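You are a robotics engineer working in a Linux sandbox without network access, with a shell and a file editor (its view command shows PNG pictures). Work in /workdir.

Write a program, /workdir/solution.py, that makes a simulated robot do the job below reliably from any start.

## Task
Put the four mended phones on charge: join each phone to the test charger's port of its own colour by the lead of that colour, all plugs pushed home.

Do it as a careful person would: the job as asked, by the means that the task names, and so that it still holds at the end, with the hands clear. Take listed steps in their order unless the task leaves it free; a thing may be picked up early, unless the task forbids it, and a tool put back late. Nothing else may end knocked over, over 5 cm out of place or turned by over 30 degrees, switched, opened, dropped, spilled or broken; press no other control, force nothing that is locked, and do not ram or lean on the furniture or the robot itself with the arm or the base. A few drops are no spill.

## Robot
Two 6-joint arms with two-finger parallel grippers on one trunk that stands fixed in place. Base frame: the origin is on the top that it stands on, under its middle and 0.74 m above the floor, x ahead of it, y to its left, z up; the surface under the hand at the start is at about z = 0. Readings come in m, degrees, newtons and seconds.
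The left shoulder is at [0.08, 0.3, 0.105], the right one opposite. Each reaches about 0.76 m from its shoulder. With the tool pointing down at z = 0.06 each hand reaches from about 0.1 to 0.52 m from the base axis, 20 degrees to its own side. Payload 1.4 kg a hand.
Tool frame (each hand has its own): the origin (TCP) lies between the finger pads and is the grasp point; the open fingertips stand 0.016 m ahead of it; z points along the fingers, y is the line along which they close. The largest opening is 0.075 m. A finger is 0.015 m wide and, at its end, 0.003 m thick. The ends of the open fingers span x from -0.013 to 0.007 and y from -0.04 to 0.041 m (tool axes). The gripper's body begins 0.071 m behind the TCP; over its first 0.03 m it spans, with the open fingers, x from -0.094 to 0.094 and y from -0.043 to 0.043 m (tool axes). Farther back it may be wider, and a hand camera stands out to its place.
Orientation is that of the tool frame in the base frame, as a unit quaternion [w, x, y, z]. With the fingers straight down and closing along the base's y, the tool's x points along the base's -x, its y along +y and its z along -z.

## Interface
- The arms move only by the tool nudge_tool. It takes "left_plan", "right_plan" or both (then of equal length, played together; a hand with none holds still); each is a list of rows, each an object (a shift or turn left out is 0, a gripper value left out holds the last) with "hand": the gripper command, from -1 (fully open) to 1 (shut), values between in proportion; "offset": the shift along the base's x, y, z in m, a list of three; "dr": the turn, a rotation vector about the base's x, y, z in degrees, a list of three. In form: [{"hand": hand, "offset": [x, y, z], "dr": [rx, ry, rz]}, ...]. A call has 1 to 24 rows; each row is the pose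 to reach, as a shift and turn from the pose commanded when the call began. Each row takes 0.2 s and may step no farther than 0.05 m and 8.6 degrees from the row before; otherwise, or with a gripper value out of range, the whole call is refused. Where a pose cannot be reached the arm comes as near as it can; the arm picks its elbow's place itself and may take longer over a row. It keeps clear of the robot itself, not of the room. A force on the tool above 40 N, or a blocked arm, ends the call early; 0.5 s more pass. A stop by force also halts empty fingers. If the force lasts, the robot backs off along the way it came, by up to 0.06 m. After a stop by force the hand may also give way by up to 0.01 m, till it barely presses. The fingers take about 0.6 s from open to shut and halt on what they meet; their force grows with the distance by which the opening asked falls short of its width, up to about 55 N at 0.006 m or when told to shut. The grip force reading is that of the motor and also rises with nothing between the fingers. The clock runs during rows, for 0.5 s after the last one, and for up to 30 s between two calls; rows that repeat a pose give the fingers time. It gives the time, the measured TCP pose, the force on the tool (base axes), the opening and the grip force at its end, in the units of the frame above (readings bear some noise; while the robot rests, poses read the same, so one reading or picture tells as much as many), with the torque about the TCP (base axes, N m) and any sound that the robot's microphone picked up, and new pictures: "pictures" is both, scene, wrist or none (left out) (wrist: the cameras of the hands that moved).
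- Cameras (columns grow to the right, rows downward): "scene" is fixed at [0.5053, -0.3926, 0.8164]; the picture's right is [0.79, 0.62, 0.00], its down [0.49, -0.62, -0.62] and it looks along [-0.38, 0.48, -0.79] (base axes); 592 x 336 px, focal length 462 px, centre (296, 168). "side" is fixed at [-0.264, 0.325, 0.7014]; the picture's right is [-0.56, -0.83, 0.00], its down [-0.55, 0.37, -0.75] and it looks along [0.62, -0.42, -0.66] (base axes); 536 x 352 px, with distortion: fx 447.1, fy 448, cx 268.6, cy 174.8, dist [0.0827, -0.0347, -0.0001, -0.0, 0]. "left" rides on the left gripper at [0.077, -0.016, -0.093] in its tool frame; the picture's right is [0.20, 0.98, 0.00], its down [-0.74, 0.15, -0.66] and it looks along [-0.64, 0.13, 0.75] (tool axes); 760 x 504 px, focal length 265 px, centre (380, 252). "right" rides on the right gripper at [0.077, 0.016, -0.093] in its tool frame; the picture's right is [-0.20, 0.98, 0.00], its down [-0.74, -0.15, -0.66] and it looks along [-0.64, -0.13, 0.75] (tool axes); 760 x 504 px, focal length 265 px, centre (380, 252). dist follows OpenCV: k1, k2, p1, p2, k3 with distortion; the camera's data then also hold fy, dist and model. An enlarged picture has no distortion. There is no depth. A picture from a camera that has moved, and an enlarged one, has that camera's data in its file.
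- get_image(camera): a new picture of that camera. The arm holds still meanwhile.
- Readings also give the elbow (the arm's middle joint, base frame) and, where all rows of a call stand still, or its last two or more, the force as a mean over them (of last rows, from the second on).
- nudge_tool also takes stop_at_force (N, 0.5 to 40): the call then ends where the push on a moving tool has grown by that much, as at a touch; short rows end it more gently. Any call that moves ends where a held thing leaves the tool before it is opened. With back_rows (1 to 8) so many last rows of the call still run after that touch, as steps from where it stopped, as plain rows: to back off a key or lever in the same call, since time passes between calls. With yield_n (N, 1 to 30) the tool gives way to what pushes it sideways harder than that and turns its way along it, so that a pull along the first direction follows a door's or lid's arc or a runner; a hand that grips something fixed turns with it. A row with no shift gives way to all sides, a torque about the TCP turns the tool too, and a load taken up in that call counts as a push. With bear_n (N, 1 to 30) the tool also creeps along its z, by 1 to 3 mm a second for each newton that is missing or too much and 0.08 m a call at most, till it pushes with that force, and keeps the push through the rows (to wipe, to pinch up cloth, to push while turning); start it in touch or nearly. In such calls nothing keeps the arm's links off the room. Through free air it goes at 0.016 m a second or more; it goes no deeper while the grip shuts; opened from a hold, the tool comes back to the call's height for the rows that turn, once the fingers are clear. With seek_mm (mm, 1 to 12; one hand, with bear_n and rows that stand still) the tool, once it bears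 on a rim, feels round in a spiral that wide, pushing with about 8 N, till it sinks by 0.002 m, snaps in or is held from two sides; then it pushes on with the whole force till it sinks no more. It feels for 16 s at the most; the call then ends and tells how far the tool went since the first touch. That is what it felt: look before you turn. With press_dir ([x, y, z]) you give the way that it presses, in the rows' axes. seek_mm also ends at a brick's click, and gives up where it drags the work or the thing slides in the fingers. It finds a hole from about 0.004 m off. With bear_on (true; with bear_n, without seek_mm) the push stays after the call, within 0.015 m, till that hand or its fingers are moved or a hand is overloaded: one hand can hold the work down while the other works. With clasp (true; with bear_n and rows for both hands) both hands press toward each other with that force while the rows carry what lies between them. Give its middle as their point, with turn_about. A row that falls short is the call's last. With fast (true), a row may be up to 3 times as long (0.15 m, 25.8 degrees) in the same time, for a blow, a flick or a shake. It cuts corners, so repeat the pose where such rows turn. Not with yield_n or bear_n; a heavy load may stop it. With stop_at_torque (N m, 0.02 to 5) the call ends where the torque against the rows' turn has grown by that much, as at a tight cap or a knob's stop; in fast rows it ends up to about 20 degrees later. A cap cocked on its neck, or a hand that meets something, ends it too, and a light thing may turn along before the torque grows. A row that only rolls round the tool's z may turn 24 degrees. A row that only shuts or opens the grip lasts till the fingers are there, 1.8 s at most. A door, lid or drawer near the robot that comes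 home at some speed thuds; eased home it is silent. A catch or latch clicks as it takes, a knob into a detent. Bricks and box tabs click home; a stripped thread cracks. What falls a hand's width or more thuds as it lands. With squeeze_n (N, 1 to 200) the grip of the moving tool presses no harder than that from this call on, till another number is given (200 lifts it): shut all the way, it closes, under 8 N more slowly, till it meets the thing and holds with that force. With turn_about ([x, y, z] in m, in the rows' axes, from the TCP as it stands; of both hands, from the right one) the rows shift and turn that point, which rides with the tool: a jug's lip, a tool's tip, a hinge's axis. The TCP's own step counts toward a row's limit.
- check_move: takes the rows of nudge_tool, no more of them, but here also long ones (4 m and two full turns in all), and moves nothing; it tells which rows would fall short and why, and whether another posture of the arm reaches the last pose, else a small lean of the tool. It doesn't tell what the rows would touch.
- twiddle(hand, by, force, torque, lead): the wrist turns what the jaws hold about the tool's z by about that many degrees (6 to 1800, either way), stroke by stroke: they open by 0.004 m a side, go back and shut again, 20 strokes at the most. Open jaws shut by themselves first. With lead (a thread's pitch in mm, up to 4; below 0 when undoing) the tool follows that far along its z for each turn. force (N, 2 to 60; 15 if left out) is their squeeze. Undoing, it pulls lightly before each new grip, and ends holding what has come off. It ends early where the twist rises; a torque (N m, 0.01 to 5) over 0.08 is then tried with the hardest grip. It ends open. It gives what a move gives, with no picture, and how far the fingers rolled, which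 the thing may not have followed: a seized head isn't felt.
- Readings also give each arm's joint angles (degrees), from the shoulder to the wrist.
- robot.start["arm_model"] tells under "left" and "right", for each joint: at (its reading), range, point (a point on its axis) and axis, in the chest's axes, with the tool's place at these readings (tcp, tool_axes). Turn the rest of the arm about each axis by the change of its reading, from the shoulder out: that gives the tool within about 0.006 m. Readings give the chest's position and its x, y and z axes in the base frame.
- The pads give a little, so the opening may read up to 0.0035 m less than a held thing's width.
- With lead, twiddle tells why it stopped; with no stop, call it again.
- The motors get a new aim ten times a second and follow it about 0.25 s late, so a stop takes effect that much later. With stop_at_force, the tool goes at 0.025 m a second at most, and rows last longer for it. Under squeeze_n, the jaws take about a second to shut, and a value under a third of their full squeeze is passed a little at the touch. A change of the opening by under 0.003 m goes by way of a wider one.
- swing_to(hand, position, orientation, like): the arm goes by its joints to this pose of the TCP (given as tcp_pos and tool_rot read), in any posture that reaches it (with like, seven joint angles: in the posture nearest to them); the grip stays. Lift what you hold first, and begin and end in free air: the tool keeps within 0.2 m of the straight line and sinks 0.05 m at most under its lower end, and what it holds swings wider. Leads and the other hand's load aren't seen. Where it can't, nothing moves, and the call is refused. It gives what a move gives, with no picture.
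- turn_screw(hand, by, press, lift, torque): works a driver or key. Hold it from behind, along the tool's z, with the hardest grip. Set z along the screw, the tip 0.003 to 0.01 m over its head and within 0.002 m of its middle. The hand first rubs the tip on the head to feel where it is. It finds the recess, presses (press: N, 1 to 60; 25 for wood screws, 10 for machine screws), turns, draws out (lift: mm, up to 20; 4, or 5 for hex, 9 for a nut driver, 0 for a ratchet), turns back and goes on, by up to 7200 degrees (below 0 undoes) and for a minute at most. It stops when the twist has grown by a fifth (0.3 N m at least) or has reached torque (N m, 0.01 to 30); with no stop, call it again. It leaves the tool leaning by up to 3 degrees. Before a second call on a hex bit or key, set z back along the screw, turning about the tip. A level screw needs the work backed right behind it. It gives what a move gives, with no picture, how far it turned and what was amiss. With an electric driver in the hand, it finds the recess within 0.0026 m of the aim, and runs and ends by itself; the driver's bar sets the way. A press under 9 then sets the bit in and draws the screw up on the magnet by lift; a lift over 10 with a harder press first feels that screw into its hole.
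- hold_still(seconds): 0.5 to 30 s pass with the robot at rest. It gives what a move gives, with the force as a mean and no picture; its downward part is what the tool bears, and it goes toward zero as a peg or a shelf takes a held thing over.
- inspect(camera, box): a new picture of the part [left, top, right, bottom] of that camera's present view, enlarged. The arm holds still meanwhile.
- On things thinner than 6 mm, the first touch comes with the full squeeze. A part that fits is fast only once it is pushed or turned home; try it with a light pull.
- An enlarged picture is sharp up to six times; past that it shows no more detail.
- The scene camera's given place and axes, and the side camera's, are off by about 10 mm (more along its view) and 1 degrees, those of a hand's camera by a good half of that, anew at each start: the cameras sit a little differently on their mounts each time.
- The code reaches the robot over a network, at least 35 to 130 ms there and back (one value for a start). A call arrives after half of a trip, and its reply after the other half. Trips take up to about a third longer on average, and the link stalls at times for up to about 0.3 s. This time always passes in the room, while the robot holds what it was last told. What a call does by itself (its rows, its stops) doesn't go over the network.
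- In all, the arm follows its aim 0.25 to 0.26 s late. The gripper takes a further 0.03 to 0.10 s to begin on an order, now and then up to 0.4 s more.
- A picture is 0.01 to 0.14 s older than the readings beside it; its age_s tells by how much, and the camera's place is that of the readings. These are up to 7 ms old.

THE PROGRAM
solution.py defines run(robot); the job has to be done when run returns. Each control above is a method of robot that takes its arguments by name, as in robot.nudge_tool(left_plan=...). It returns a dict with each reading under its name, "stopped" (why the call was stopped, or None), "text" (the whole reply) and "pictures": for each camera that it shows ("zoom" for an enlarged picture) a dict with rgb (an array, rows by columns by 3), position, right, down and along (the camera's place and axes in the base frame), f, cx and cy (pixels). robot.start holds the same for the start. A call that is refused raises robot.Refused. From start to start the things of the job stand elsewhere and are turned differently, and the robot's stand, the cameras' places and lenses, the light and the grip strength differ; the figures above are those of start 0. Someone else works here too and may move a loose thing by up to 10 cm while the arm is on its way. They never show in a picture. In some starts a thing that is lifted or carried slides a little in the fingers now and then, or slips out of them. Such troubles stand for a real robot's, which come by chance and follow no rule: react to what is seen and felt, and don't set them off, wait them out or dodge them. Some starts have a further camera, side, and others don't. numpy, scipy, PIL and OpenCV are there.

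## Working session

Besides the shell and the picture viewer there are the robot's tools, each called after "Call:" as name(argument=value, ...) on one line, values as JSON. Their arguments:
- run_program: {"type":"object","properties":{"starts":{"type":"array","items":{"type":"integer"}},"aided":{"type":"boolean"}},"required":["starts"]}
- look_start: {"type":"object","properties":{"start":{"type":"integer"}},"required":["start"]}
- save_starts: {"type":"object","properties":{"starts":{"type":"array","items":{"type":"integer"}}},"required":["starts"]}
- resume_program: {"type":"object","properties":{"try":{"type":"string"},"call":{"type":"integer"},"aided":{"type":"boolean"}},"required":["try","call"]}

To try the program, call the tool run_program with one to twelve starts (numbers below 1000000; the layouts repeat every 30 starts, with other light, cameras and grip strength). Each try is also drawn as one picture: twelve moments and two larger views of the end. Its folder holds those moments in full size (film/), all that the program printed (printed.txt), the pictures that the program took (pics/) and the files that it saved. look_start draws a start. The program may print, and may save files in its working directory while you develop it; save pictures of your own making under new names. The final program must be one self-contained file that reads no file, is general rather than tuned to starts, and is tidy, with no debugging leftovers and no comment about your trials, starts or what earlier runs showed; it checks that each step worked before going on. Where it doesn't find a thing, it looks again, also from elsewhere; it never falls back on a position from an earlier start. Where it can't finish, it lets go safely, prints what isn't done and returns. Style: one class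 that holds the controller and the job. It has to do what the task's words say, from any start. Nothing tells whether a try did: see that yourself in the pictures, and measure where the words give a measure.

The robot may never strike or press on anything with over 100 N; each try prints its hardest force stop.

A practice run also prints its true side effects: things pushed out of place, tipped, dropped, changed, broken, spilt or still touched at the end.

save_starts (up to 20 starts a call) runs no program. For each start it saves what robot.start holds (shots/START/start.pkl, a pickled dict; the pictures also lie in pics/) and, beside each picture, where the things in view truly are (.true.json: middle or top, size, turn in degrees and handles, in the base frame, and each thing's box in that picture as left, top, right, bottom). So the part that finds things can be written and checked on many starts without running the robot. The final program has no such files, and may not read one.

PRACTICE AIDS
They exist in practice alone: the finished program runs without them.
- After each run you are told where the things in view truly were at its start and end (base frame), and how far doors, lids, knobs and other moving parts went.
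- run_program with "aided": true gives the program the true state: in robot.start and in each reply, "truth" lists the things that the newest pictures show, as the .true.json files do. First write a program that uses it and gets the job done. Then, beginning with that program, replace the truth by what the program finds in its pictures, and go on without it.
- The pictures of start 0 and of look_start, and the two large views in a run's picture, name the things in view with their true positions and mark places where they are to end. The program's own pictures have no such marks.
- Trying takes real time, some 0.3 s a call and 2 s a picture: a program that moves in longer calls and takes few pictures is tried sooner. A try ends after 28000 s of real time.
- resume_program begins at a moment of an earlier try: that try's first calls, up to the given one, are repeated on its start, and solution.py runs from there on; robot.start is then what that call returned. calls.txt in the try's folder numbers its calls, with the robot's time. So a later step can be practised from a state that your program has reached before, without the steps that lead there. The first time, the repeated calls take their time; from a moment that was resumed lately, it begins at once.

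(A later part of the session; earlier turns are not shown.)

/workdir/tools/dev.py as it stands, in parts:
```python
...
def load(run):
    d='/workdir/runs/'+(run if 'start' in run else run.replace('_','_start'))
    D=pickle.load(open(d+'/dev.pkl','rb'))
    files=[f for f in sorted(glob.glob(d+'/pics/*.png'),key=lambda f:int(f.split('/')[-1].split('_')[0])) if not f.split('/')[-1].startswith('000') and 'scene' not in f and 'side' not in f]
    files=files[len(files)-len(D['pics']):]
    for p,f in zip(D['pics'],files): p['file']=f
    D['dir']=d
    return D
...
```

Call:
run_program(starts=[150,152,160,162,167,169,176,177,141,143,144,155], aided=false)

```text
start 150: the program ran to its end; ended at 565 s after 288 calls; force stops 0; side effects: none; picture: runs/034_start150/film.png
truly, at the start (base frame, m): green lead middle [0.271, -0.092, 0.002]; wide green plug middle [0.36, -0.061, 0.004], turned -93.0 degrees; narrow green plug middle [0.356, -0.133, 0.004], turned -93.0 degrees; red lead middle [0.219, 0.275, 0.002]; wide red plug middle [0.277, 0.201, 0.004], turned -119.0 degrees; narrow red plug middle [0.312, 0.264, 0.004], turned -119.0 degrees; blue lead middle [0.177, -0.024, 0.003]; wide blue plug middle [0.271, -0.019, 0.004], turned -110.0 degrees; narrow blue plug middle [0.248, -0.085, 0.004], turned -109.0 degrees; yellow lead middle [0.194, 0.145, 0.002]; wide yellow plug middle [0.252, 0.071, 0.004], turned -120.0 degrees; narrow yellow plug middle [0.287, 0.134, 0.004], turned -120.0 degrees; green phone middle [0.459, 0.275, 0.031], turned -90.0 degrees; large camera middle [0.365, -0.309, 0.016], turned -86.0 degrees; logic board middle [0.365, -0.365, 0.015], turned -86.0 degrees; red phone middle [0.459, 0.187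, 0.031], turned -90.0 degrees
truly, at the end (base frame, m): green lead middle [0.306, 0.181, 0.024]; wide green plug middle [0.373, 0.078, 0.031], turned -90.0 degrees; narrow green plug middle [0.373, 0.275, 0.031], turned -90.0 degrees; red lead middle [0.289, 0.153, 0.016]; wide red plug middle [0.373, 0.114, 0.031], turned -90.0 degrees; narrow red plug middle [0.373, 0.187, 0.031], turned -90.0 degrees; blue lead middle [0.288, -0.03, 0.017]; wide blue plug middle [0.373, 0.006, 0.031], turned -90.0 degrees; narrow blue plug middle [0.373, -0.067, 0.031], turned -90.0 degrees; yellow lead middle [0.311, -0.059, 0.024]; wide yellow plug middle [0.373, 0.042, 0.031], turned -90.0 degrees; narrow yellow plug middle [0.373, -0.155, 0.031], turned -90.0 degrees; large camera middle [0.365, -0.309, 0.016], turned -86.0 degrees; logic board middle [0.365, -0.365, 0.015], turned -86.0 degrees; small camera middle [0.289, -0.309, 0.016], turned -90.0 degrees; green phone middle [0.459, 0.275, 0.031], turned -90.0 degrees
All four phones are on charge.

start 152: the program ran to its end; ended at 909 s after 464 calls; force stops 0; side effects: none; picture: runs/034_start152/film.png
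truly, at the start (base frame, m): green lead middle [0.324, -0.101, 0.007]; wide green plug middle [0.394, -0.041, 0.004], turned -71.0 degrees; narrow green plug middle [0.417, -0.109, 0.004], turned -71.0 degrees; red lead middle [0.286, 0.2, 0.004]; wide red plug middle [0.377, 0.184, 0.005], turned -77.0 degrees; narrow red plug middle [0.363, 0.256, 0.004], turned -76.0 degrees; blue lead middle [0.231, -0.11, 0.002]; wide blue plug middle [0.311, -0.06, 0.004], turned -81.0 degrees; narrow blue plug middle [0.323, -0.131, 0.004], turned -81.0 degrees; yellow lead middle [0.265, 0.12, 0.004]; wide yellow plug middle [0.322, 0.041, 0.004], turned -124.0 degrees; narrow yellow plug middle [0.355, 0.106, 0.004], turned -120.0 degrees; large camera middle [0.415, -0.359, 0.016], turned -86.0 degrees; small camera middle [0.339, -0.359, 0.016], turned -90.0 degrees; green phone middle [0.509, 0.225, 0.031], turned -90.0 degrees; logic board middle [0.415, -0.415, 0.015], turned -86.0 degrees
truly, at the end (base frame, m): green lead middle [0.361, 0.129, 0.024]; wide green plug middle [0.423, 0.028, 0.031], turned -90.0 degrees; narrow green plug middle [0.423, 0.225, 0.031], turned -90.0 degrees; red lead middle [0.338, 0.101, 0.019]; wide red plug middle [0.423, 0.064, 0.031], turned -90.0 degrees; narrow red plug middle [0.423, 0.137, 0.031], turned -90.0 degrees; blue lead middle [0.338, -0.084, 0.016]; wide blue plug middle [0.423, -0.044, 0.031], turned -90.0 degrees; narrow blue plug middle [0.423, -0.117, 0.031], turned -90.0 degrees; yellow lead middle [0.357, -0.11, 0.026]; wide yellow plug middle [0.423, -0.008, 0.031], turned -90.0 degrees; narrow yellow plug middle [0.423, -0.205, 0.031], turned -90.0 degrees; small camera middle [0.339, -0.359, 0.016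], turned -90.0 degrees; large camera middle [0.415, -0.359, 0.016], turned -86.0 degrees; selfie camera middle [0.349, -0.415, 0.015], turned -85.0 degrees; camera bezel middle [0.257, -0.359, 0.015], turned -90.0 degrees
All four phones are on charge.

start 160: the program ran to its end; ended at 644 s after 324 calls; force stops 0; side effects: none; picture: runs/034_start160/film.png
truly, at the start (base frame, m): green lead middle [0.257, -0.038, 0.004]; wide green plug middle [0.342, -0.051, 0.004], turned -124.0 degrees; narrow green plug middle [0.324, -0.108, 0.004], turned -116.0 degrees; red lead middle [0.23, 0.187, 0.002]; wide red plug middle [0.324, 0.182, 0.004], turned -70.0 degrees; narrow red plug middle [0.299, 0.249, 0.004], turned -70.0 degrees; blue lead middle [0.285, -0.163, 0.002]; wide blue plug middle [0.379, -0.159, 0.004], turned -110.0 degrees; narrow blue plug middle [0.355, -0.226, 0.004], turned -110.0 degrees; yellow lead middle [0.301, 0.03, 0.004]; wide yellow plug middle [0.386, 0.0, 0.005], turned -87.0 degrees; narrow yellow plug middle [0.389, 0.07, 0.004], turned -86.0 degrees; large camera middle [0.415, -0.359, 0.016], turned -86.0 degrees; small camera middle [0.339, -0.359, 0.016], turned -90.0 degrees; green phone middle [0.509, 0.225, 0.031], turned -90.0 degrees; logic board middle [0.415, -0.415, 0.015], turned -86.0 degrees
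truly, at the end (base frame, m): green lead middle [0.356, 0.132, 0.024]; wide green plug middle [0.423, 0.028, 0.031], turned -90.0 degrees; narrow green plug middle [0.423, 0.225, 0.031], turned -90.0 degrees; red lead middle [0.339, 0.103, 0.016]; wide red plug middle [0.423, 0.064, 0.031], turned -90.0 degrees; narrow red plug middle [0.423, 0.137, 0.031], turned -90.0 degrees; blue lead middle [0.337, -0.078, 0.021]; wide blue plug middle [0.423, -0.044, 0.031], turned -90.0 degrees; narrow blue plug middle [0.423, -0.117, 0.031], turned -90.0 degrees; yellow lead middle [0.361, -0.107, 0.023]; wide yellow plug middle [0.423, -0.008, 0.031], turned -90.0 degrees; narrow yellow plug middle [0.423, -0.205, 0.031], turned -90.0 degrees; large camera middle [0.415, -0.359, 0.016], turned -86.0 degrees; small camera middle [0.339, -0.359, 0.016], turned -90.0 degrees; logic board middle [0.415, -0.415, 0.015], turned -86.0 degrees; selfie camera middle [0.349, -0.415, 0.015], turned -85.0 degrees
All four phones are on charge.

start 162: the program ran to its end; ended at 626 s after 310 calls; force stops 0; side effects: none; picture: runs/034_start162/film.png
truly, at the start (base frame, m): green lead middle [0.197, -0.03, 0.002]; wide green plug middle [0.262, 0.037, 0.004], turned -67.0 degrees; narrow green plug middle [0.291, -0.029, 0.004], turned -67.0 degrees; red lead middle [0.201, 0.282, 0.002]; wide red plug middle [0.274, 0.222, 0.004], turned -106.0 degrees; narrow red plug middle [0.294, 0.291, 0.004], turned -106.0 degrees; blue lead middle [0.192, -0.164, 0.002]; wide blue plug middle [0.272, -0.113, 0.004], turned -80.0 degrees; narrow blue plug middle [0.284, -0.184, 0.004], turned -80.0 degrees; yellow lead middle [0.256, 0.095, 0.002];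 wide yellow plug middle [0.332, 0.032, 0.004], turned -101.0 degrees; narrow yellow plug middle [0.345, 0.103, 0.004], turned -101.0 degrees; green phone middle [0.459, 0.275, 0.031], turned -90.0 degrees; large camera middle [0.365, -0.309, 0.016], turned -86.0 degrees; logic board middle [0.365, -0.365, 0.015], turned -86.0 degrees; red phone middle [0.459, 0.187, 0.031], turned -90.0 degrees
truly, at the end (base frame, m): green lead middle [0.31, 0.187, 0.025]; wide green plug middle [0.373, 0.078, 0.031], turned -90.0 degrees; narrow green plug middle [0.373, 0.275, 0.031], turned -90.0 degrees; red lead middle [0.289, 0.153, 0.016]; wide red plug middle [0.373, 0.114, 0.031], turned -90.0 degrees; narrow red plug middle [0.373, 0.187, 0.031], turned -90.0 degrees; blue lead middle [0.287, -0.028, 0.022]; wide blue plug middle [0.373, 0.006, 0.031], turned -90.0 degrees; narrow blue plug middle [0.373, -0.067, 0.031], turned -90.0 degrees; yellow lead middle [0.313, -0.056, 0.023]; wide yellow plug middle [0.373, 0.042, 0.031], turned -90.0 degrees; narrow yellow plug middle [0.373, -0.155, 0.031], turned -90.0 degrees; large camera middle [0.365, -0.309, 0.016], turned -86.0 degrees; logic board middle [0.365, -0.365, 0.015], turned -86.0 degrees; green phone middle [0.459, 0.275, 0.031], turned -90.0 degrees; small camera middle [0.289, -0.309, 0.016], turned -90.0 degrees
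All four phones are on charge.

start 167: the program ran to its end; ended at 621 s after 325 calls; force stops 0; side effects: none; picture: runs/034_start167/film.png
truly, at the start (base frame, m): green lead middle [0.226, 0.071, 0.002]; wide green plug middle [0.32, 0.063, 0.004], turned -117.0 degrees; narrow green plug middle [0.287, -0.001, 0.004], turned -117.0 degrees; red lead middle [0.202, 0.29, 0.004]; wide red plug middle [0.293, 0.267, 0.005], turned -80.0 degrees; narrow red plug middle [0.282, 0.339, 0.004], turned -82.0 degrees; blue lead middle [0.248, -0.123, 0.002]; wide blue plug middle [0.316, -0.057, 0.004], turned -68.0 degrees; narrow blue plug middle [0.342, -0.124, 0.004], turned -68.0 degrees; yellow lead middle [0.228, 0.238, 0.002]; wide yellow plug middle [0.279, 0.158, 0.004], turned -125.0 degrees; narrow yellow plug middle [0.32, 0.217, 0.004], turned -125.0 degrees; green phone middle [0.459, 0.325, 0.031], turned -90.0 degrees; logic board middle [0.365, -0.315, 0.015], turned -86.0 degrees; large camera middle [0.365, -0.259, 0.016], turned -86.0 degrees; red phone middle [0.459, 0.237, 0.031], turned -90.0 degrees
truly, at the end (base frame, m): green lead middle [0.312, 0.239, 0.023]; wide green plug middle [0.373, 0.128, 0.031], turned -90.0 degrees; narrow green plug middle [0.373, 0.325, 0.031], turned -90.0 degrees; red lead middle [0.289, 0.203, 0.016]; wide red plug middle [0.373, 0.164, 0.031], turned -90.0 degrees; narrow red plug middle [0.373, 0.237, 0.031], turned -90.0 degrees; blue lead middle [0.287, 0.022, 0.019]; wide blue plug middle [0.373, 0.056, 0.031], turned -90.0 degrees; narrow blue plug middle [0.373, -0.017, 0.031], turned -90.0 degrees; yellow lead middle [0.312, -0.008, 0.023]; wide yellow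 plug middle [0.373, 0.092, 0.031], turned -90.0 degrees; narrow yellow plug middle [0.373, -0.105, 0.031], turned -90.0 degrees; logic board middle [0.365, -0.315, 0.015], turned -86.0 degrees; large camera middle [0.365, -0.259, 0.016], turned -86.0 degrees; green phone middle [0.459, 0.325, 0.031], turned -90.0 degrees; earpiece middle [0.365, -0.371, 0.015], turned -89.0 degrees
All four phones are on charge.

start 169: the program ran to its end; ended at 657 s after 324 calls; force stops 0; side effects: none; picture: runs/034_start169/film.png
truly, at the start (base frame, m): green lead middle [0.212, -0.027, 0.002]; wide green plug middle [0.282, 0.036, 0.004], turned -71.0 degrees; narrow green plug middle [0.306, -0.032, 0.004], turned -71.0 degrees; red lead middle [0.195, 0.29, 0.002]; wide red plug middle [0.252, 0.214, 0.004], turned -120.0 degrees; narrow red plug middle [0.288, 0.276, 0.004], turned -120.0 degrees; blue lead middle [0.19, -0.123, 0.002]; wide blue plug middle [0.273, -0.077, 0.004], turned -83.0 degrees; narrow blue plug middle [0.281, -0.148, 0.004], turned -83.0 degrees; yellow lead middle [0.26, 0.114, 0.002]; wide yellow plug middle [0.354, 0.11, 0.004], turned -70.0 degrees; narrow yellow plug middle [0.329, 0.178, 0.004], turned -70.0 degrees; green phone middle [0.459, 0.275, 0.031], turned -90.0 degrees; large camera middle [0.365, -0.309, 0.016], turned -86.0 degrees; logic board middle [0.365, -0.365, 0.015], turned -86.0 degrees; red phone middle [0.459, 0.187, 0.031], turned -90.0 degrees
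truly, at the end (base frame, m): green lead middle [0.315, 0.191, 0.022]; wide green plug middle [0.373, 0.078, 0.031], turned -90.0 degrees; narrow green plug middle [0.373, 0.275, 0.031], turned -90.0 degrees; red lead middle [0.289, 0.153, 0.016]; wide red plug middle [0.373, 0.114, 0.031], turned -90.0 degrees; narrow red plug middle [0.373, 0.187, 0.031], turned -90.0 degrees; blue lead middle [0.287, -0.028, 0.022]; wide blue plug middle [0.373, 0.006, 0.031], turned -90.0 degrees; narrow blue plug middle [0.373, -0.067, 0.031], turned -90.0 degrees; yellow lead middle [0.311, -0.057, 0.023]; wide yellow plug middle [0.373, 0.042, 0.031], turned -90.0 degrees; narrow yellow plug middle [0.373, -0.155, 0.031], turned -90.0 degrees; large camera middle [0.365, -0.309, 0.016], turned -86.0 degrees; logic board middle [0.365, -0.365, 0.015], turned -86.0 degrees; small camera middle [0.289, -0.309, 0.016], turned -90.0 degrees; green phone middle [0.459, 0.275, 0.031], turned -90.0 degrees
All four phones are on charge.

start 176: the program ran to its end; ended at 774 s after 389 calls; force stops 0; side effects: none; picture: runs/034_start176/film.png
truly, at the start (base frame, m): green lead middle [0.272, -0.011, 0.004]; wide green plug middle [0.366, -0.011, 0.005], turned -112.0 degrees; narrow green plug middle [0.338, -0.078, 0.004], turned -112.0 degrees; red lead middle [0.232, 0.235, 0.002]; wide red plug middle [0.318, 0.195, 0.004], turned -92.0 degrees; narrow red plug middle [0.32, 0.267, 0.004], turned -92.0 degrees; blue lead middle [0.178, -0.126, 0.002]; wide blue plug middle [0.273, -0.118, 0.004], turned -108.0 degrees; narrow blue plug middle [0.251, -0.187, 0.004], turned -108.0 degrees; yellow lead middle [0.277, 0.051, 0.003]; wide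 yellow plug middle [0.37, 0.064, 0.004], turned -61.0 degrees; narrow yellow plug middle [0.334, 0.125, 0.004], turned -60.0 degrees; large camera middle [0.415, -0.359, 0.016], turned -86.0 degrees; small camera middle [0.339, -0.359, 0.016], turned -90.0 degrees; green phone middle [0.509, 0.225, 0.031], turned -90.0 degrees; logic board middle [0.415, -0.415, 0.015], turned -86.0 degrees
truly, at the end (base frame, m): green lead middle [0.368, 0.141, 0.016]; wide green plug middle [0.423, 0.028, 0.031], turned -90.0 degrees; narrow green plug middle [0.423, 0.225, 0.031], turned -90.0 degrees; red lead middle [0.338, 0.101, 0.019]; wide red plug middle [0.423, 0.064, 0.031], turned -90.0 degrees; narrow red plug middle [0.423, 0.137, 0.031], turned -90.0 degrees; blue lead middle [0.339, -0.072, 0.017]; wide blue plug middle [0.423, -0.044, 0.031], turned -90.0 degrees; narrow blue plug middle [0.423, -0.117, 0.031], turned -90.0 degrees; yellow lead middle [0.361, -0.111, 0.024]; wide yellow plug middle [0.423, -0.008, 0.031], turned -90.0 degrees; narrow yellow plug middle [0.423, -0.205, 0.031], turned -90.0 degrees; small camera middle [0.339, -0.359, 0.016], turned -90.0 degrees; large camera middle [0.415, -0.359, 0.016], turned -86.0 degrees; selfie camera middle [0.349, -0.415, 0.015], turned -85.0 degrees; logic board middle [0.415, -0.415, 0.015], turned -86.0 degrees
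All four phones are on charge.

start 177: the program ran to its end; ended at 604 s after 312 calls; force stops 0; side effects: none; picture: runs/034_start177/film.png
truly, at the start (base frame, m): green lead middle [0.251, -0.093, 0.004]; wide green plug middle [0.328, -0.03, 0.004], turned -68.0 degrees; narrow green plug middle [0.34, -0.108, 0.004], turned -75.0 degrees; red lead middle [0.246, 0.115, 0.004]; wide red plug middle [0.332, 0.078, 0.004], turned -90.0 degrees; narrow red plug middle [0.332, 0.15, 0.004], turned -90.0 degrees; blue lead middle [0.293, -0.147, 0.002]; wide blue plug middle [0.386, -0.168, 0.004], turned -125.0 degrees; narrow blue plug middle [0.343, -0.227, 0.004], turned -124.0 degrees; yellow lead middle [0.265, 0.064, 0.002]; wide yellow plug middle [0.357, 0.043, 0.004], turned -80.0 degrees; narrow yellow plug middle [0.345, 0.114, 0.004], turned -80.0 degrees; large camera middle [0.415, -0.359, 0.016], turned -86.0 degrees; small camera middle [0.339, -0.359, 0.016], turned -90.0 degrees; green phone middle [0.509, 0.225, 0.031], turned -90.0 degrees; logic board middle [0.415, -0.415, 0.015], turned -86.0 degrees
truly, at the end (base frame, m): green lead middle [0.359, 0.129, 0.024]; wide green plug middle [0.423, 0.028, 0.031], turned -90.0 degrees; narrow green plug middle [0.423, 0.225, 0.031], turned -90.0 degrees; red lead middle [0.339, 0.092, 0.017]; wide red plug middle [0.423, 0.064, 0.031], turned -90.0 degrees; narrow red plug middle [0.423, 0.137, 0.031], turned -90.0 degrees; blue lead middle [0.338, -0.081, 0.016]; wide blue plug middle [0.423, -0.044, 0.031], turned -90.0 degrees; narrow blue plug middle [0.423, -0.117, 0.031], turned -90.0 degrees; yellow lead middle [0.37, -0.121, 0.023]; wide yellow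 plug middle [0.423, -0.008, 0.031], turned -90.0 degrees; narrow yellow plug middle [0.423, -0.205, 0.03], turned -90.0 degrees; small camera middle [0.339, -0.359, 0.016], turned -90.0 degrees; large camera middle [0.415, -0.359, 0.016], turned -86.0 degrees; selfie camera middle [0.349, -0.415, 0.015], turned -85.0 degrees; logic board middle [0.415, -0.415, 0.015], turned -86.0 degrees
All four phones are on charge.

start 141: the program ran to its end; ended at 676 s after 341 calls; force stops 0; side effects: none; picture: runs/034_start141/film.png
truly, at the start (base frame, m): green lead middle [0.25, 0.005, 0.004]; wide green plug middle [0.343, -0.008, 0.005], turned -121.0 degrees; narrow green plug middle [0.306, -0.071, 0.004], turned -121.0 degrees; red lead middle [0.305, 0.27, 0.002]; wide red plug middle [0.369, 0.201, 0.004], turned -114.0 degrees; narrow red plug middle [0.399, 0.266, 0.004], turned -114.0 degrees; blue lead middle [0.303, -0.216, 0.002]; wide blue plug middle [0.395, -0.194, 0.004], turned -99.0 degrees; narrow blue plug middle [0.384, -0.265, 0.004], turned -99.0 degrees; yellow lead middle [0.304, 0.043, 0.002]; wide yellow plug middle [0.398, 0.042, 0.004], turned -68.0 degrees; narrow yellow plug middle [0.37, 0.109, 0.004], turned -68.0 degrees; large camera middle [0.415, -0.359, 0.016], turned -86.0 degrees; small camera middle [0.339, -0.359, 0.016], turned -90.0 degrees; green phone middle [0.509, 0.225, 0.031], turned -90.0 degrees; logic board middle [0.415, -0.415, 0.015], turned -86.0 degrees
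truly, at the end (base frame, m): green lead middle [0.359, 0.137, 0.025]; wide green plug middle [0.423, 0.028, 0.031], turned -90.0 degrees; narrow green plug middle [0.423, 0.225, 0.031], turned -90.0 degrees; red lead middle [0.339, 0.103, 0.016]; wide red plug middle [0.423, 0.064, 0.031], turned -90.0 degrees; narrow red plug middle [0.423, 0.137, 0.031], turned -90.0 degrees; blue lead middle [0.338, -0.075, 0.018]; wide blue plug middle [0.423, -0.044, 0.031], turned -90.0 degrees; narrow blue plug middle [0.423, -0.117, 0.031], turned -90.0 degrees; yellow lead middle [0.372, -0.104, 0.021]; wide yellow plug middle [0.423, -0.008, 0.031], turned -90.0 degrees; narrow yellow plug middle [0.423, -0.205, 0.031], turned -90.0 degrees; small camera middle [0.339, -0.359, 0.016], turned -90.0 degrees; large camera middle [0.415, -0.359, 0.016], turned -86.0 degrees; selfie camera middle [0.349, -0.415, 0.015], turned -85.0 degrees; logic board middle [0.415, -0.415, 0.015], turned -86.0 degrees
All four phones are on charge.

start 143: the program ran to its end; ended at 647 s after 329 calls; force stops 0; side effects: none; picture: runs/034_start143/film.png
truly, at the start (base frame, m): green lead middle [0.312, -0.042, 0.002]; wide green plug middle [0.405, -0.008, 0.004], turned -101.0 degrees; narrow green plug middle [0.391, -0.079, 0.004], turned -101.0 degrees; red lead middle [0.32, 0.166, 0.002]; wide red plug middle [0.415, 0.163, 0.004], turned -69.0 degrees; narrow red plug middle [0.388, 0.23, 0.004], turned -69.0 degrees; blue lead middle [0.249, -0.214, 0.002]; wide blue plug middle [0.32, -0.152, 0.004], turned -71.0 degrees; narrow blue plug middle [0.343, -0.22, 0.004], turned -71.0 degrees; yellow lead middle [0.254, 0.027, 0.002]; wide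 yellow plug middle [0.344, 0.001, 0.004], turned -83.0 degrees; narrow yellow plug middle [0.336, 0.072, 0.004], turned -83.0 degrees; large camera middle [0.415, -0.359, 0.016], turned -86.0 degrees; small camera middle [0.339, -0.359, 0.016], turned -90.0 degrees; green phone middle [0.509, 0.225, 0.031], turned -90.0 degrees; logic board middle [0.415, -0.415, 0.015], turned -86.0 degrees
truly, at the end (base frame, m): green lead middle [0.362, 0.126, 0.024]; wide green plug middle [0.423, 0.028, 0.031], turned -90.0 degrees; narrow green plug middle [0.423, 0.225, 0.031], turned -90.0 degrees; red lead middle [0.337, 0.1, 0.022]; wide red plug middle [0.423, 0.064, 0.031], turned -90.0 degrees; narrow red plug middle [0.423, 0.137, 0.031], turned -90.0 degrees; blue lead middle [0.337, -0.081, 0.019]; wide blue plug middle [0.423, -0.044, 0.031], turned -90.0 degrees; narrow blue plug middle [0.423, -0.117, 0.031], turned -90.0 degrees; yellow lead middle [0.373, -0.122, 0.016]; wide yellow plug middle [0.423, -0.008, 0.031], turned -90.0 degrees; narrow yellow plug middle [0.423, -0.205, 0.031], turned -90.0 degrees; small camera middle [0.339, -0.359, 0.016], turned -90.0 degrees; large camera middle [0.415, -0.359, 0.016], turned -86.0 degrees; selfie camera middle [0.349, -0.415, 0.015], turned -85.0 degrees; logic board middle [0.415, -0.415, 0.015], turned -86.0 degrees
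All four phones are on charge.

start 144: the program ran to its end; ended at 547 s after 283 calls; force stops 0; side effects: none; picture: runs/034_start144/film.png
truly, at the start (base frame, m): green lead middle [0.279, -0.06, 0.002]; wide green plug middle [0.366, -0.024, 0.004], turned -89.0 degrees; narrow green plug middle [0.366, -0.096, 0.004], turned -89.0 degrees; red lead middle [0.177, 0.157, 0.002]; wide red plug middle [0.267, 0.13, 0.004], turned -84.0 degrees; narrow red plug middle [0.259, 0.201, 0.004], turned -84.0 degrees; blue lead middle [0.316, -0.183, 0.002]; wide blue plug middle [0.41, -0.191, 0.004], turned -118.0 degrees; narrow blue plug middle [0.377, -0.255, 0.004], turned -118.0 degrees; yellow lead middle [0.302, 0.027, 0.002]; wide yellow plug middle [0.396, 0.021, 0.004], turned -71.0 degrees; narrow yellow plug middle [0.372, 0.089, 0.004], turned -71.0 degrees; large camera middle [0.415, -0.359, 0.016], turned -86.0 degrees; small camera middle [0.339, -0.359, 0.016], turned -90.0 degrees; green phone middle [0.509, 0.225, 0.031], turned -90.0 degrees; logic board middle [0.415, -0.415, 0.015], turned -86.0 degrees
truly, at the end (base frame, m): green lead middle [0.36, 0.127, 0.024]; wide green plug middle [0.423, 0.028, 0.031], turned -90.0 degrees; narrow green plug middle [0.423, 0.225, 0.031], turned -90.0 degrees; red lead middle [0.339, 0.091, 0.017]; wide red plug middle [0.423, 0.064, 0.031], turned -90.0 degrees; narrow red plug middle [0.423, 0.137, 0.031], turned -90.0 degrees; blue lead middle [0.338, -0.083, 0.016]; wide blue plug middle [0.423, -0.044, 0.031], turned -90.0 degrees; narrow blue plug middle [0.423, -0.117, 0.031], turned -90.0 degrees; yellow lead middle [0.357, -0.11, 0.026]; wide yellow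 plug middle [0.423, -0.008, 0.031], turned -90.0 degrees; narrow yellow plug middle [0.423, -0.205, 0.031], turned -90.0 degrees; small camera middle [0.339, -0.359, 0.016], turned -90.0 degrees; large camera middle [0.415, -0.359, 0.016], turned -86.0 degrees; selfie camera middle [0.349, -0.415, 0.015], turned -85.0 degrees; logic board middle [0.415, -0.415, 0.015], turned -86.0 degrees
All four phones are on charge.

start 155: the program ran to its end; ended at 703 s after 364 calls; force stops 0; side effects: none; picture: runs/034_start155/film.png
truly, at the start (base frame, m): green lead middle [0.319, -0.069, 0.002]; wide green plug middle [0.393, -0.011, 0.004], turned -74.0 degrees; narrow green plug middle [0.413, -0.08, 0.004], turned -74.0 degrees; red lead middle [0.328, 0.189, 0.002]; wide red plug middle [0.411, 0.144, 0.004], turned -95.0 degrees; narrow red plug middle [0.418, 0.216, 0.004], turned -95.0 degrees; blue lead middle [0.285, -0.284, 0.002]; wide blue plug middle [0.335, -0.207, 0.004], turned -52.0 degrees; narrow blue plug middle [0.379, -0.264, 0.004], turned -52.0 degrees; yellow lead middle [0.26, 0.059, 0.002]; wide yellow plug middle [0.353, 0.074, 0.004], turned -59.0 degrees; narrow yellow plug middle [0.316, 0.135, 0.004], turned -59.0 degrees; large camera middle [0.415, -0.359, 0.016], turned -86.0 degrees; small camera middle [0.339, -0.359, 0.016], turned -90.0 degrees; green phone middle [0.509, 0.225, 0.031], turned -90.0 degrees; logic board middle [0.415, -0.415, 0.015], turned -86.0 degrees
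truly, at the end (base frame, m): green lead middle [0.367, 0.116, 0.024]; wide green plug middle [0.423, 0.028, 0.031], turned -90.0 degrees; narrow green plug middle [0.422, 0.221, 0.031], turned -77.0 degrees; red lead middle [0.337, 0.104, 0.023]; wide red plug middle [0.423, 0.064, 0.031], turned -90.0 degrees; narrow red plug middle [0.423, 0.137, 0.031], turned -90.0 degrees; blue lead middle [0.338, -0.077, 0.016]; wide blue plug middle [0.423, -0.044, 0.031], turned -90.0 degrees; narrow blue plug middle [0.423, -0.117, 0.031], turned -90.0 degrees; yellow lead middle [0.358, -0.109, 0.028]; wide yellow plug middle [0.423, -0.008, 0.031], turned -90.0 degrees; narrow yellow plug middle [0.423, -0.205, 0.031], turned -90.0 degrees; small camera middle [0.339, -0.359, 0.016], turned -90.0 degrees; large camera middle [0.415, -0.359, 0.016], turned -86.0 degrees; selfie camera middle [0.349, -0.415, 0.015], turned -85.0 degrees; logic board middle [0.415, -0.415, 0.015], turned -86.0 degrees
All four phones are on charge.
```

```bash
cd /workdir && ls runs/034_start155 runs/034_start155/film && ls runs/034_start155/pics | grep png | tail -20 && ls runs/034_start155/pics | wc -l && cat runs/034_start155/printed.txt | tail -5 && grep -n -i "snap" runs/034_start155/calls.txt | cut -c1-250
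```

```text
runs/034_start155:
calls.txt
film
film.png
pics
printed.txt
solution.py

runs/034_start155/film:
00_0s.png
01_24s.png
02_66s.png
03_93s.png
04_121s.png
05_157s.png
06_224s.png
07_283s.png
08_352s.png
09_438s.png
10_610s.png
11_703s.png
352_left.png
354_zoom.png
357_zoom.png
362_zoom.png
364_zoom.png
366_zoom.png
377_left.png
379_zoom.png
382_zoom.png
386_zoom.png
388_zoom.png
390_zoom.png
400_zoom.png
401_zoom.png
403_zoom.png
404_zoom.png
407_zoom.png
408_zoom.png
410_zoom.png
411_zoom.png
246
All four phones are on charge.
```

View /workdir/runs/034_start155/film.png

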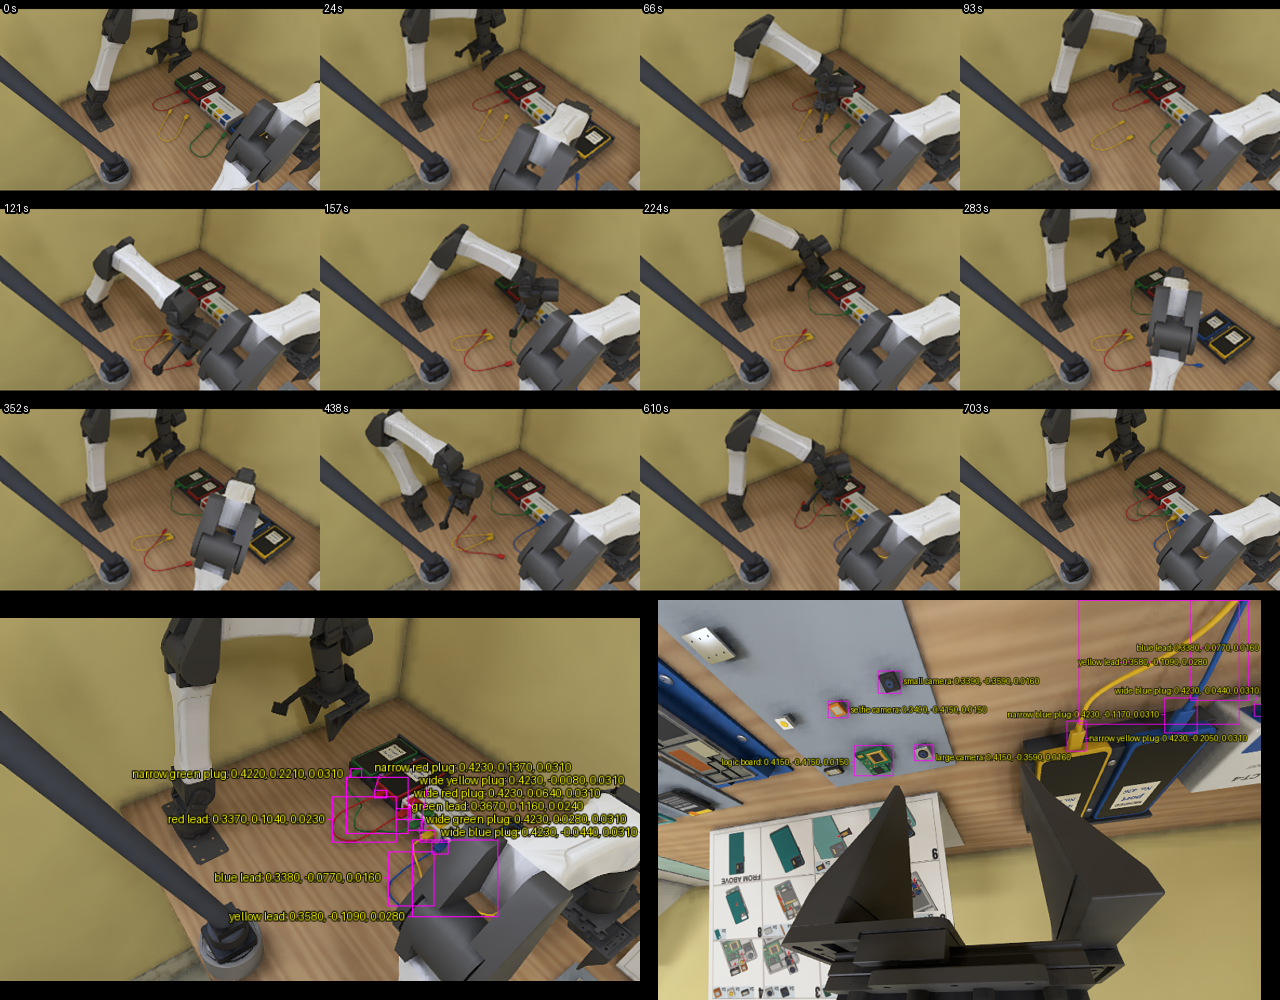

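```bash
cd /workdir && head -5 runs/034_start155/calls.txt | cut -c1-200; ls runs/034_start155/pics | grep png | tr '\n' ' '; python3 - <<'E'
import cv2, numpy as np
d='runs/034_start155/pics/'
ims=[cv2.resize(cv2.imread(d+f'{n}_zoom.png'),(760,504)) for n in (400,401,403,404)]
cv2.imwrite('scratch/a.png',np.vstack([np.hstack(ims[:2]),np.hstack(ims[2:])]))
E
```

```text
1 2.8 s nudge_tool
2 2.9 s inspect
3 5.1 s nudge_tool
4 5.2 s inspect
5 7.8 s nudge_tool
000_left.png 000_right.png 000_scene.png 000_side.png 002_zoom.png 005_zoom.png 007_zoom.png 008_zoom.png 011_zoom.png 012_zoom.png 014_zoom.png 015_zoom.png 018_zoom.png 019_zoom.png 023_zoom.png 025_zoom.png 027_zoom.png 030_zoom.png 031_zoom.png 033_zoom.png 034_zoom.png 037_zoom.png 038_zoom.png 040_zoom.png 041_zoom.png 044_right.png 046_right.png 049_right.png 053_zoom.png 057_zoom.png 068_left.png 070_left.png 073_left.png 075_zoom.png 080_zoom.png 094_right.png 096_right.png 099_right.png 101_right.png 105_zoom.png 108_zoom.png 113_zoom.png 115_zoom.png 118_zoom.png 127_left.png 130_zoom.png 133_zoom.png 139_zoom.png 141_zoom.png 143_zoom.png 152_zoom.png 154_zoom.png 165_left.png 168_right.png 170_right.png 173_zoom.png 176_zoom.png 180_zoom.png 183_zoom.png 185_zoom.png 195_right.png 197_zoom.png 202_zoom.png 206_zoom.png 208_zoom.png 211_zoom.png 221_right.png 223_right.png 225_zoom.png 228_zoom.png 232_zoom.png 235_zoom.png 238_right.png 240_right.png 242_zoom.png 246_zoom.png 249_zoom.png 252_zoom.png 255_right.png 258_right.png 263_zoom.png 270_left.png 272_left.png 274_left.png 276_zoom.png 279_zoom.png 289_left.png 291_left.png 293_zoom.png 296_zoom.png 300_zoom.png 303_zoom.png 307_zoom.png 309_zoom.png 311_zoom.png 321_left.png 324_right.png 326_right.png 329_zoom.png 332_zoom.png 337_zoom.png 339_zoom.png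 341_zoom.png 352_left.png 354_zoom.png 357_zoom.png 362_zoom.png 364_zoom.png 366_zoom.png 377_left.png 379_zoom.png 382_zoom.png 386_zoom.png 388_zoom.png 390_zoom.png 400_zoom.png 401_zoom.png 403_zoom.png 404_zoom.png 407_zoom.png 408_zoom.png 410_zoom.png 411_zoom.png 
```

View /workdir/scratch/a.png

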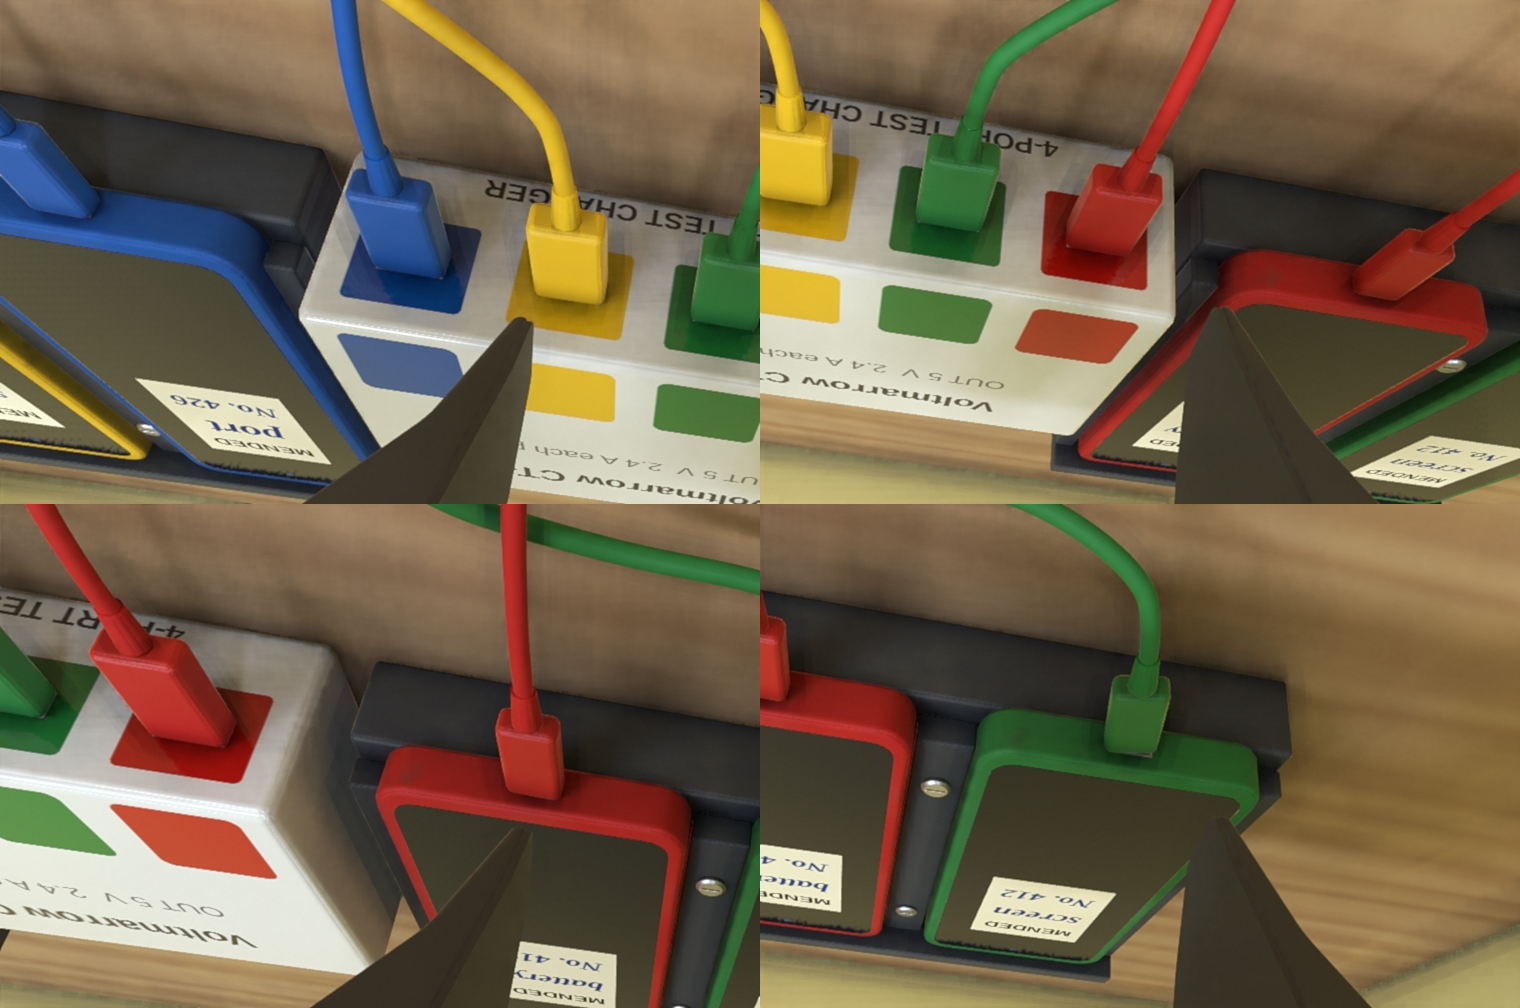

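```bash
cd /workdir && python3 - <<'E'
import cv2, numpy as np
d='runs/034_start155/pics/'
names=['139_zoom','141_zoom','143_zoom','152_zoom','154_zoom','165_left','270_left','321_left','352_left']
ims=[]
for n in names:
    im=cv2.resize(cv2.imread(d+n+'.png'),(600,398))
    cv2.putText(im,n,(5,20),0,0.7,(255,255,255),2)
    ims.append(im)
cv2.imwrite('scratch/a.png',np.vstack([np.hstack(ims[i:i+3]) for i in (0,3,6)]))
E
sed -n 115,150p runs/034_start155/calls.txt | tr '\n' ';'; cat runs/034_start155/pics/165_left.json | head -30
```

```text
115 205.2 s inspect;116 207.5 s nudge_tool;117 207.6 s inspect;118 211.2 s nudge_tool;119 214.8 s nudge_tool;120 218.2 s nudge_tool;121 221.5 s nudge_tool;122 223.9 s nudge_tool;123 226.7 s nudge_tool;124 226.8 s inspect;125 228.9 s nudge_tool;126 229.0 s inspect;127 232.4 s nudge_tool;128 235.7 s nudge_tool;129 239.1 s nudge_tool;130 242.3 s nudge_tool;131 243.7 s nudge_tool;132 245.0 s nudge_tool;133 247.2 s nudge_tool;134 250.6 s nudge_tool;135 250.7 s get_image;136 254.7 s nudge_tool;137 257.0 s nudge_tool;138 257.1 s get_image;139 259.8 s nudge_tool;140 259.9 s get_image;141 264.0 s nudge_tool;142 264.1 s inspect;143 266.9 s nudge_tool;144 269.1 s nudge_tool;145 269.2 s inspect;146 271.2 s nudge_tool;147 273.4 s nudge_tool;148 277.4 s nudge_tool;149 277.4 s inspect;150 282.5 s nudge_tool;{"position": [0.1435, 0.0484, 0.1914], "right": [-0.2051, 0.9781, -0.0347], "down": [0.7312, 0.1767, 0.6589], "along": [0.6506, 0.1097, -0.7515], "f": 265.2, "cx": 380.0, "cy": 252.0, "age_s": 0.037}
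```

View /workdir/scratch/a.png

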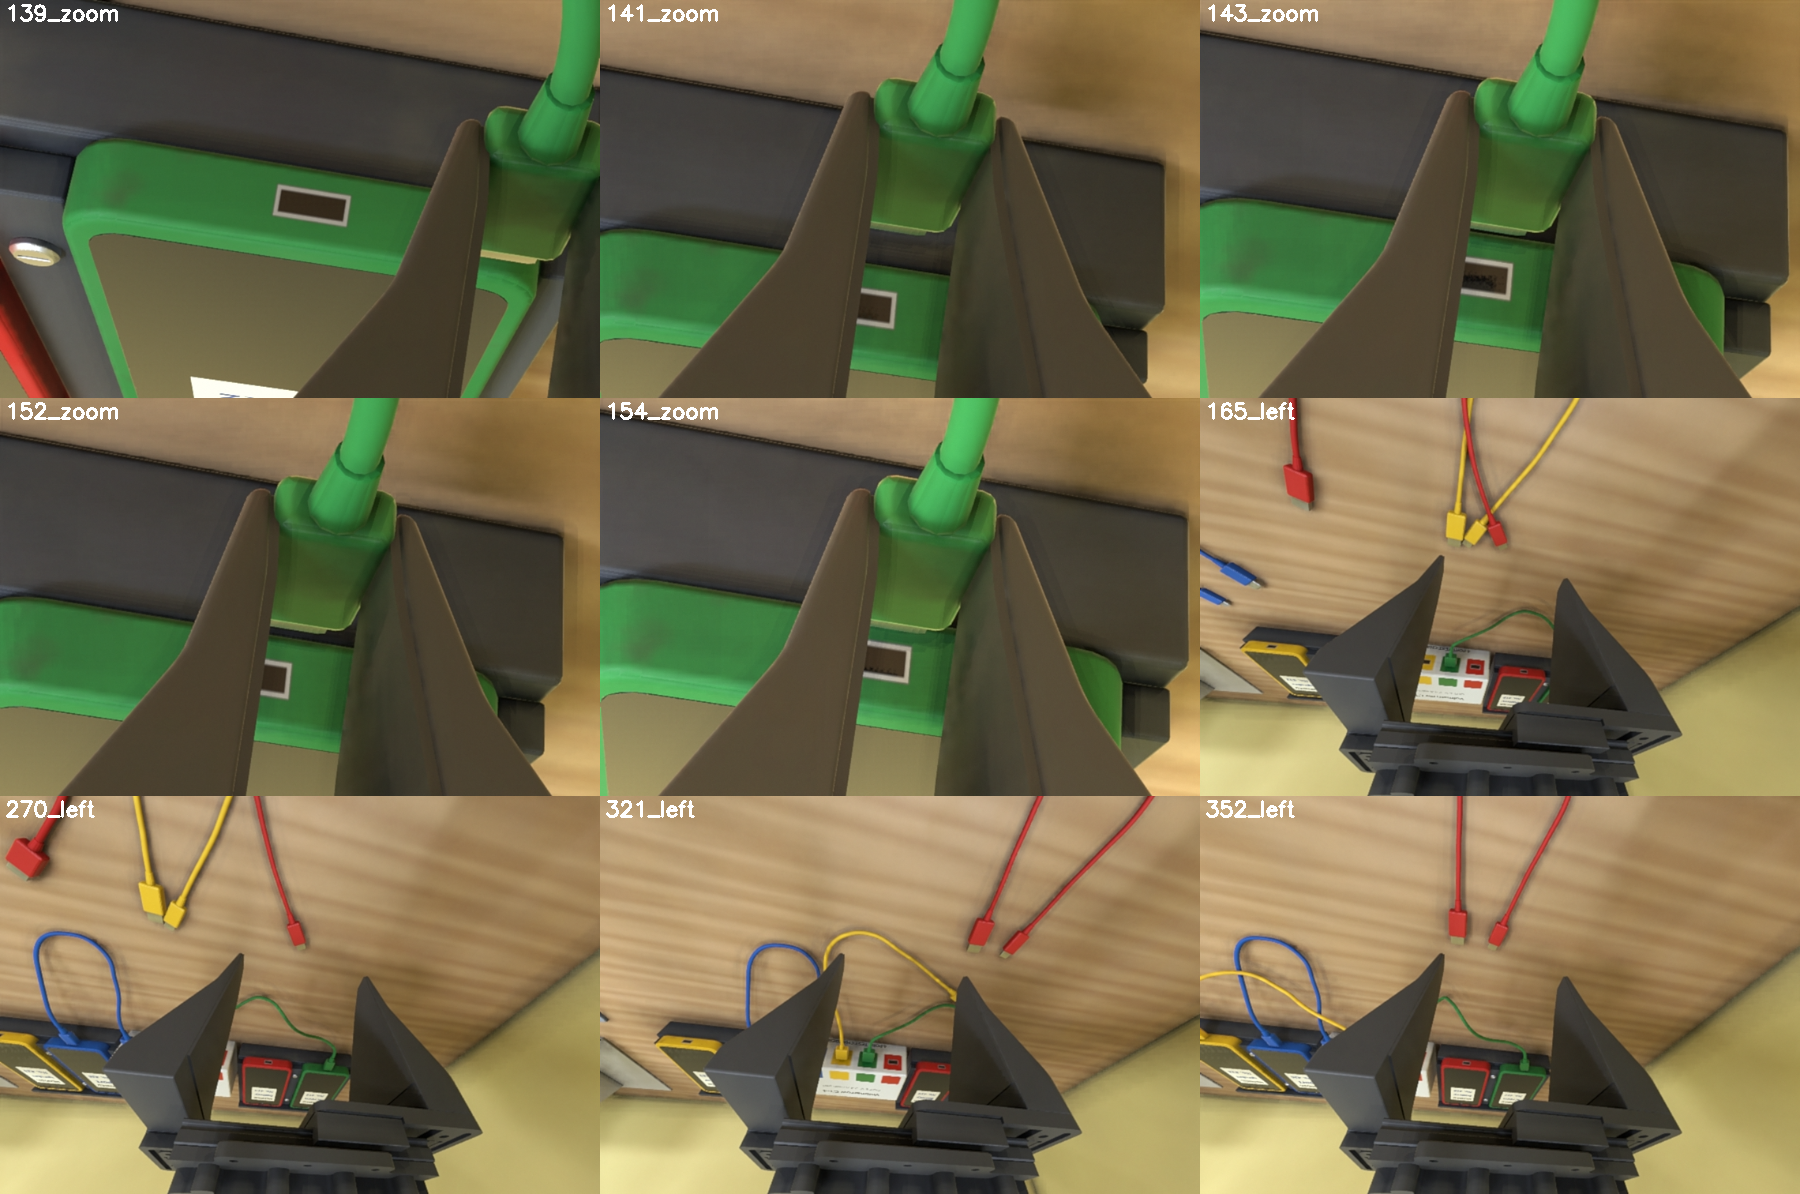

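```bash
cd /workdir && python3 - <<'E'
import cv2, numpy as np, json
d='runs/034_start155/pics/'
names=['270_left','272_left','274_left','289_left','291_left','321_left','324_right','326_right','352_left','377_left']
ims=[]
for n in names:
    j=json.load(open(d+n+'.json')); im=cv2.imread(d+n+'.png')
    p=np.array([0.41,0.18,0.031])-j['position']
    u=j['cx']+j['f']*(p@j['right'])/(p@j['along']); v=j['cy']+j['f']*(p@j['down'])/(p@j['along'])
    M=np.array([[2.6,0,190-2.6*u],[0,2.6,170-2.6*v]])
    im=cv2.warpAffine(im,M,(380,340),flags=cv2.INTER_CUBIC)
    cv2.putText(im,n,(5,20),0,0.7,(255,255,255),2)
    ims.append(im)
cv2.imwrite('scratch/a.png',np.vstack([np.hstack(ims[i:i+5]) for i in (0,5)]))
E
```

```text
(no output)
```

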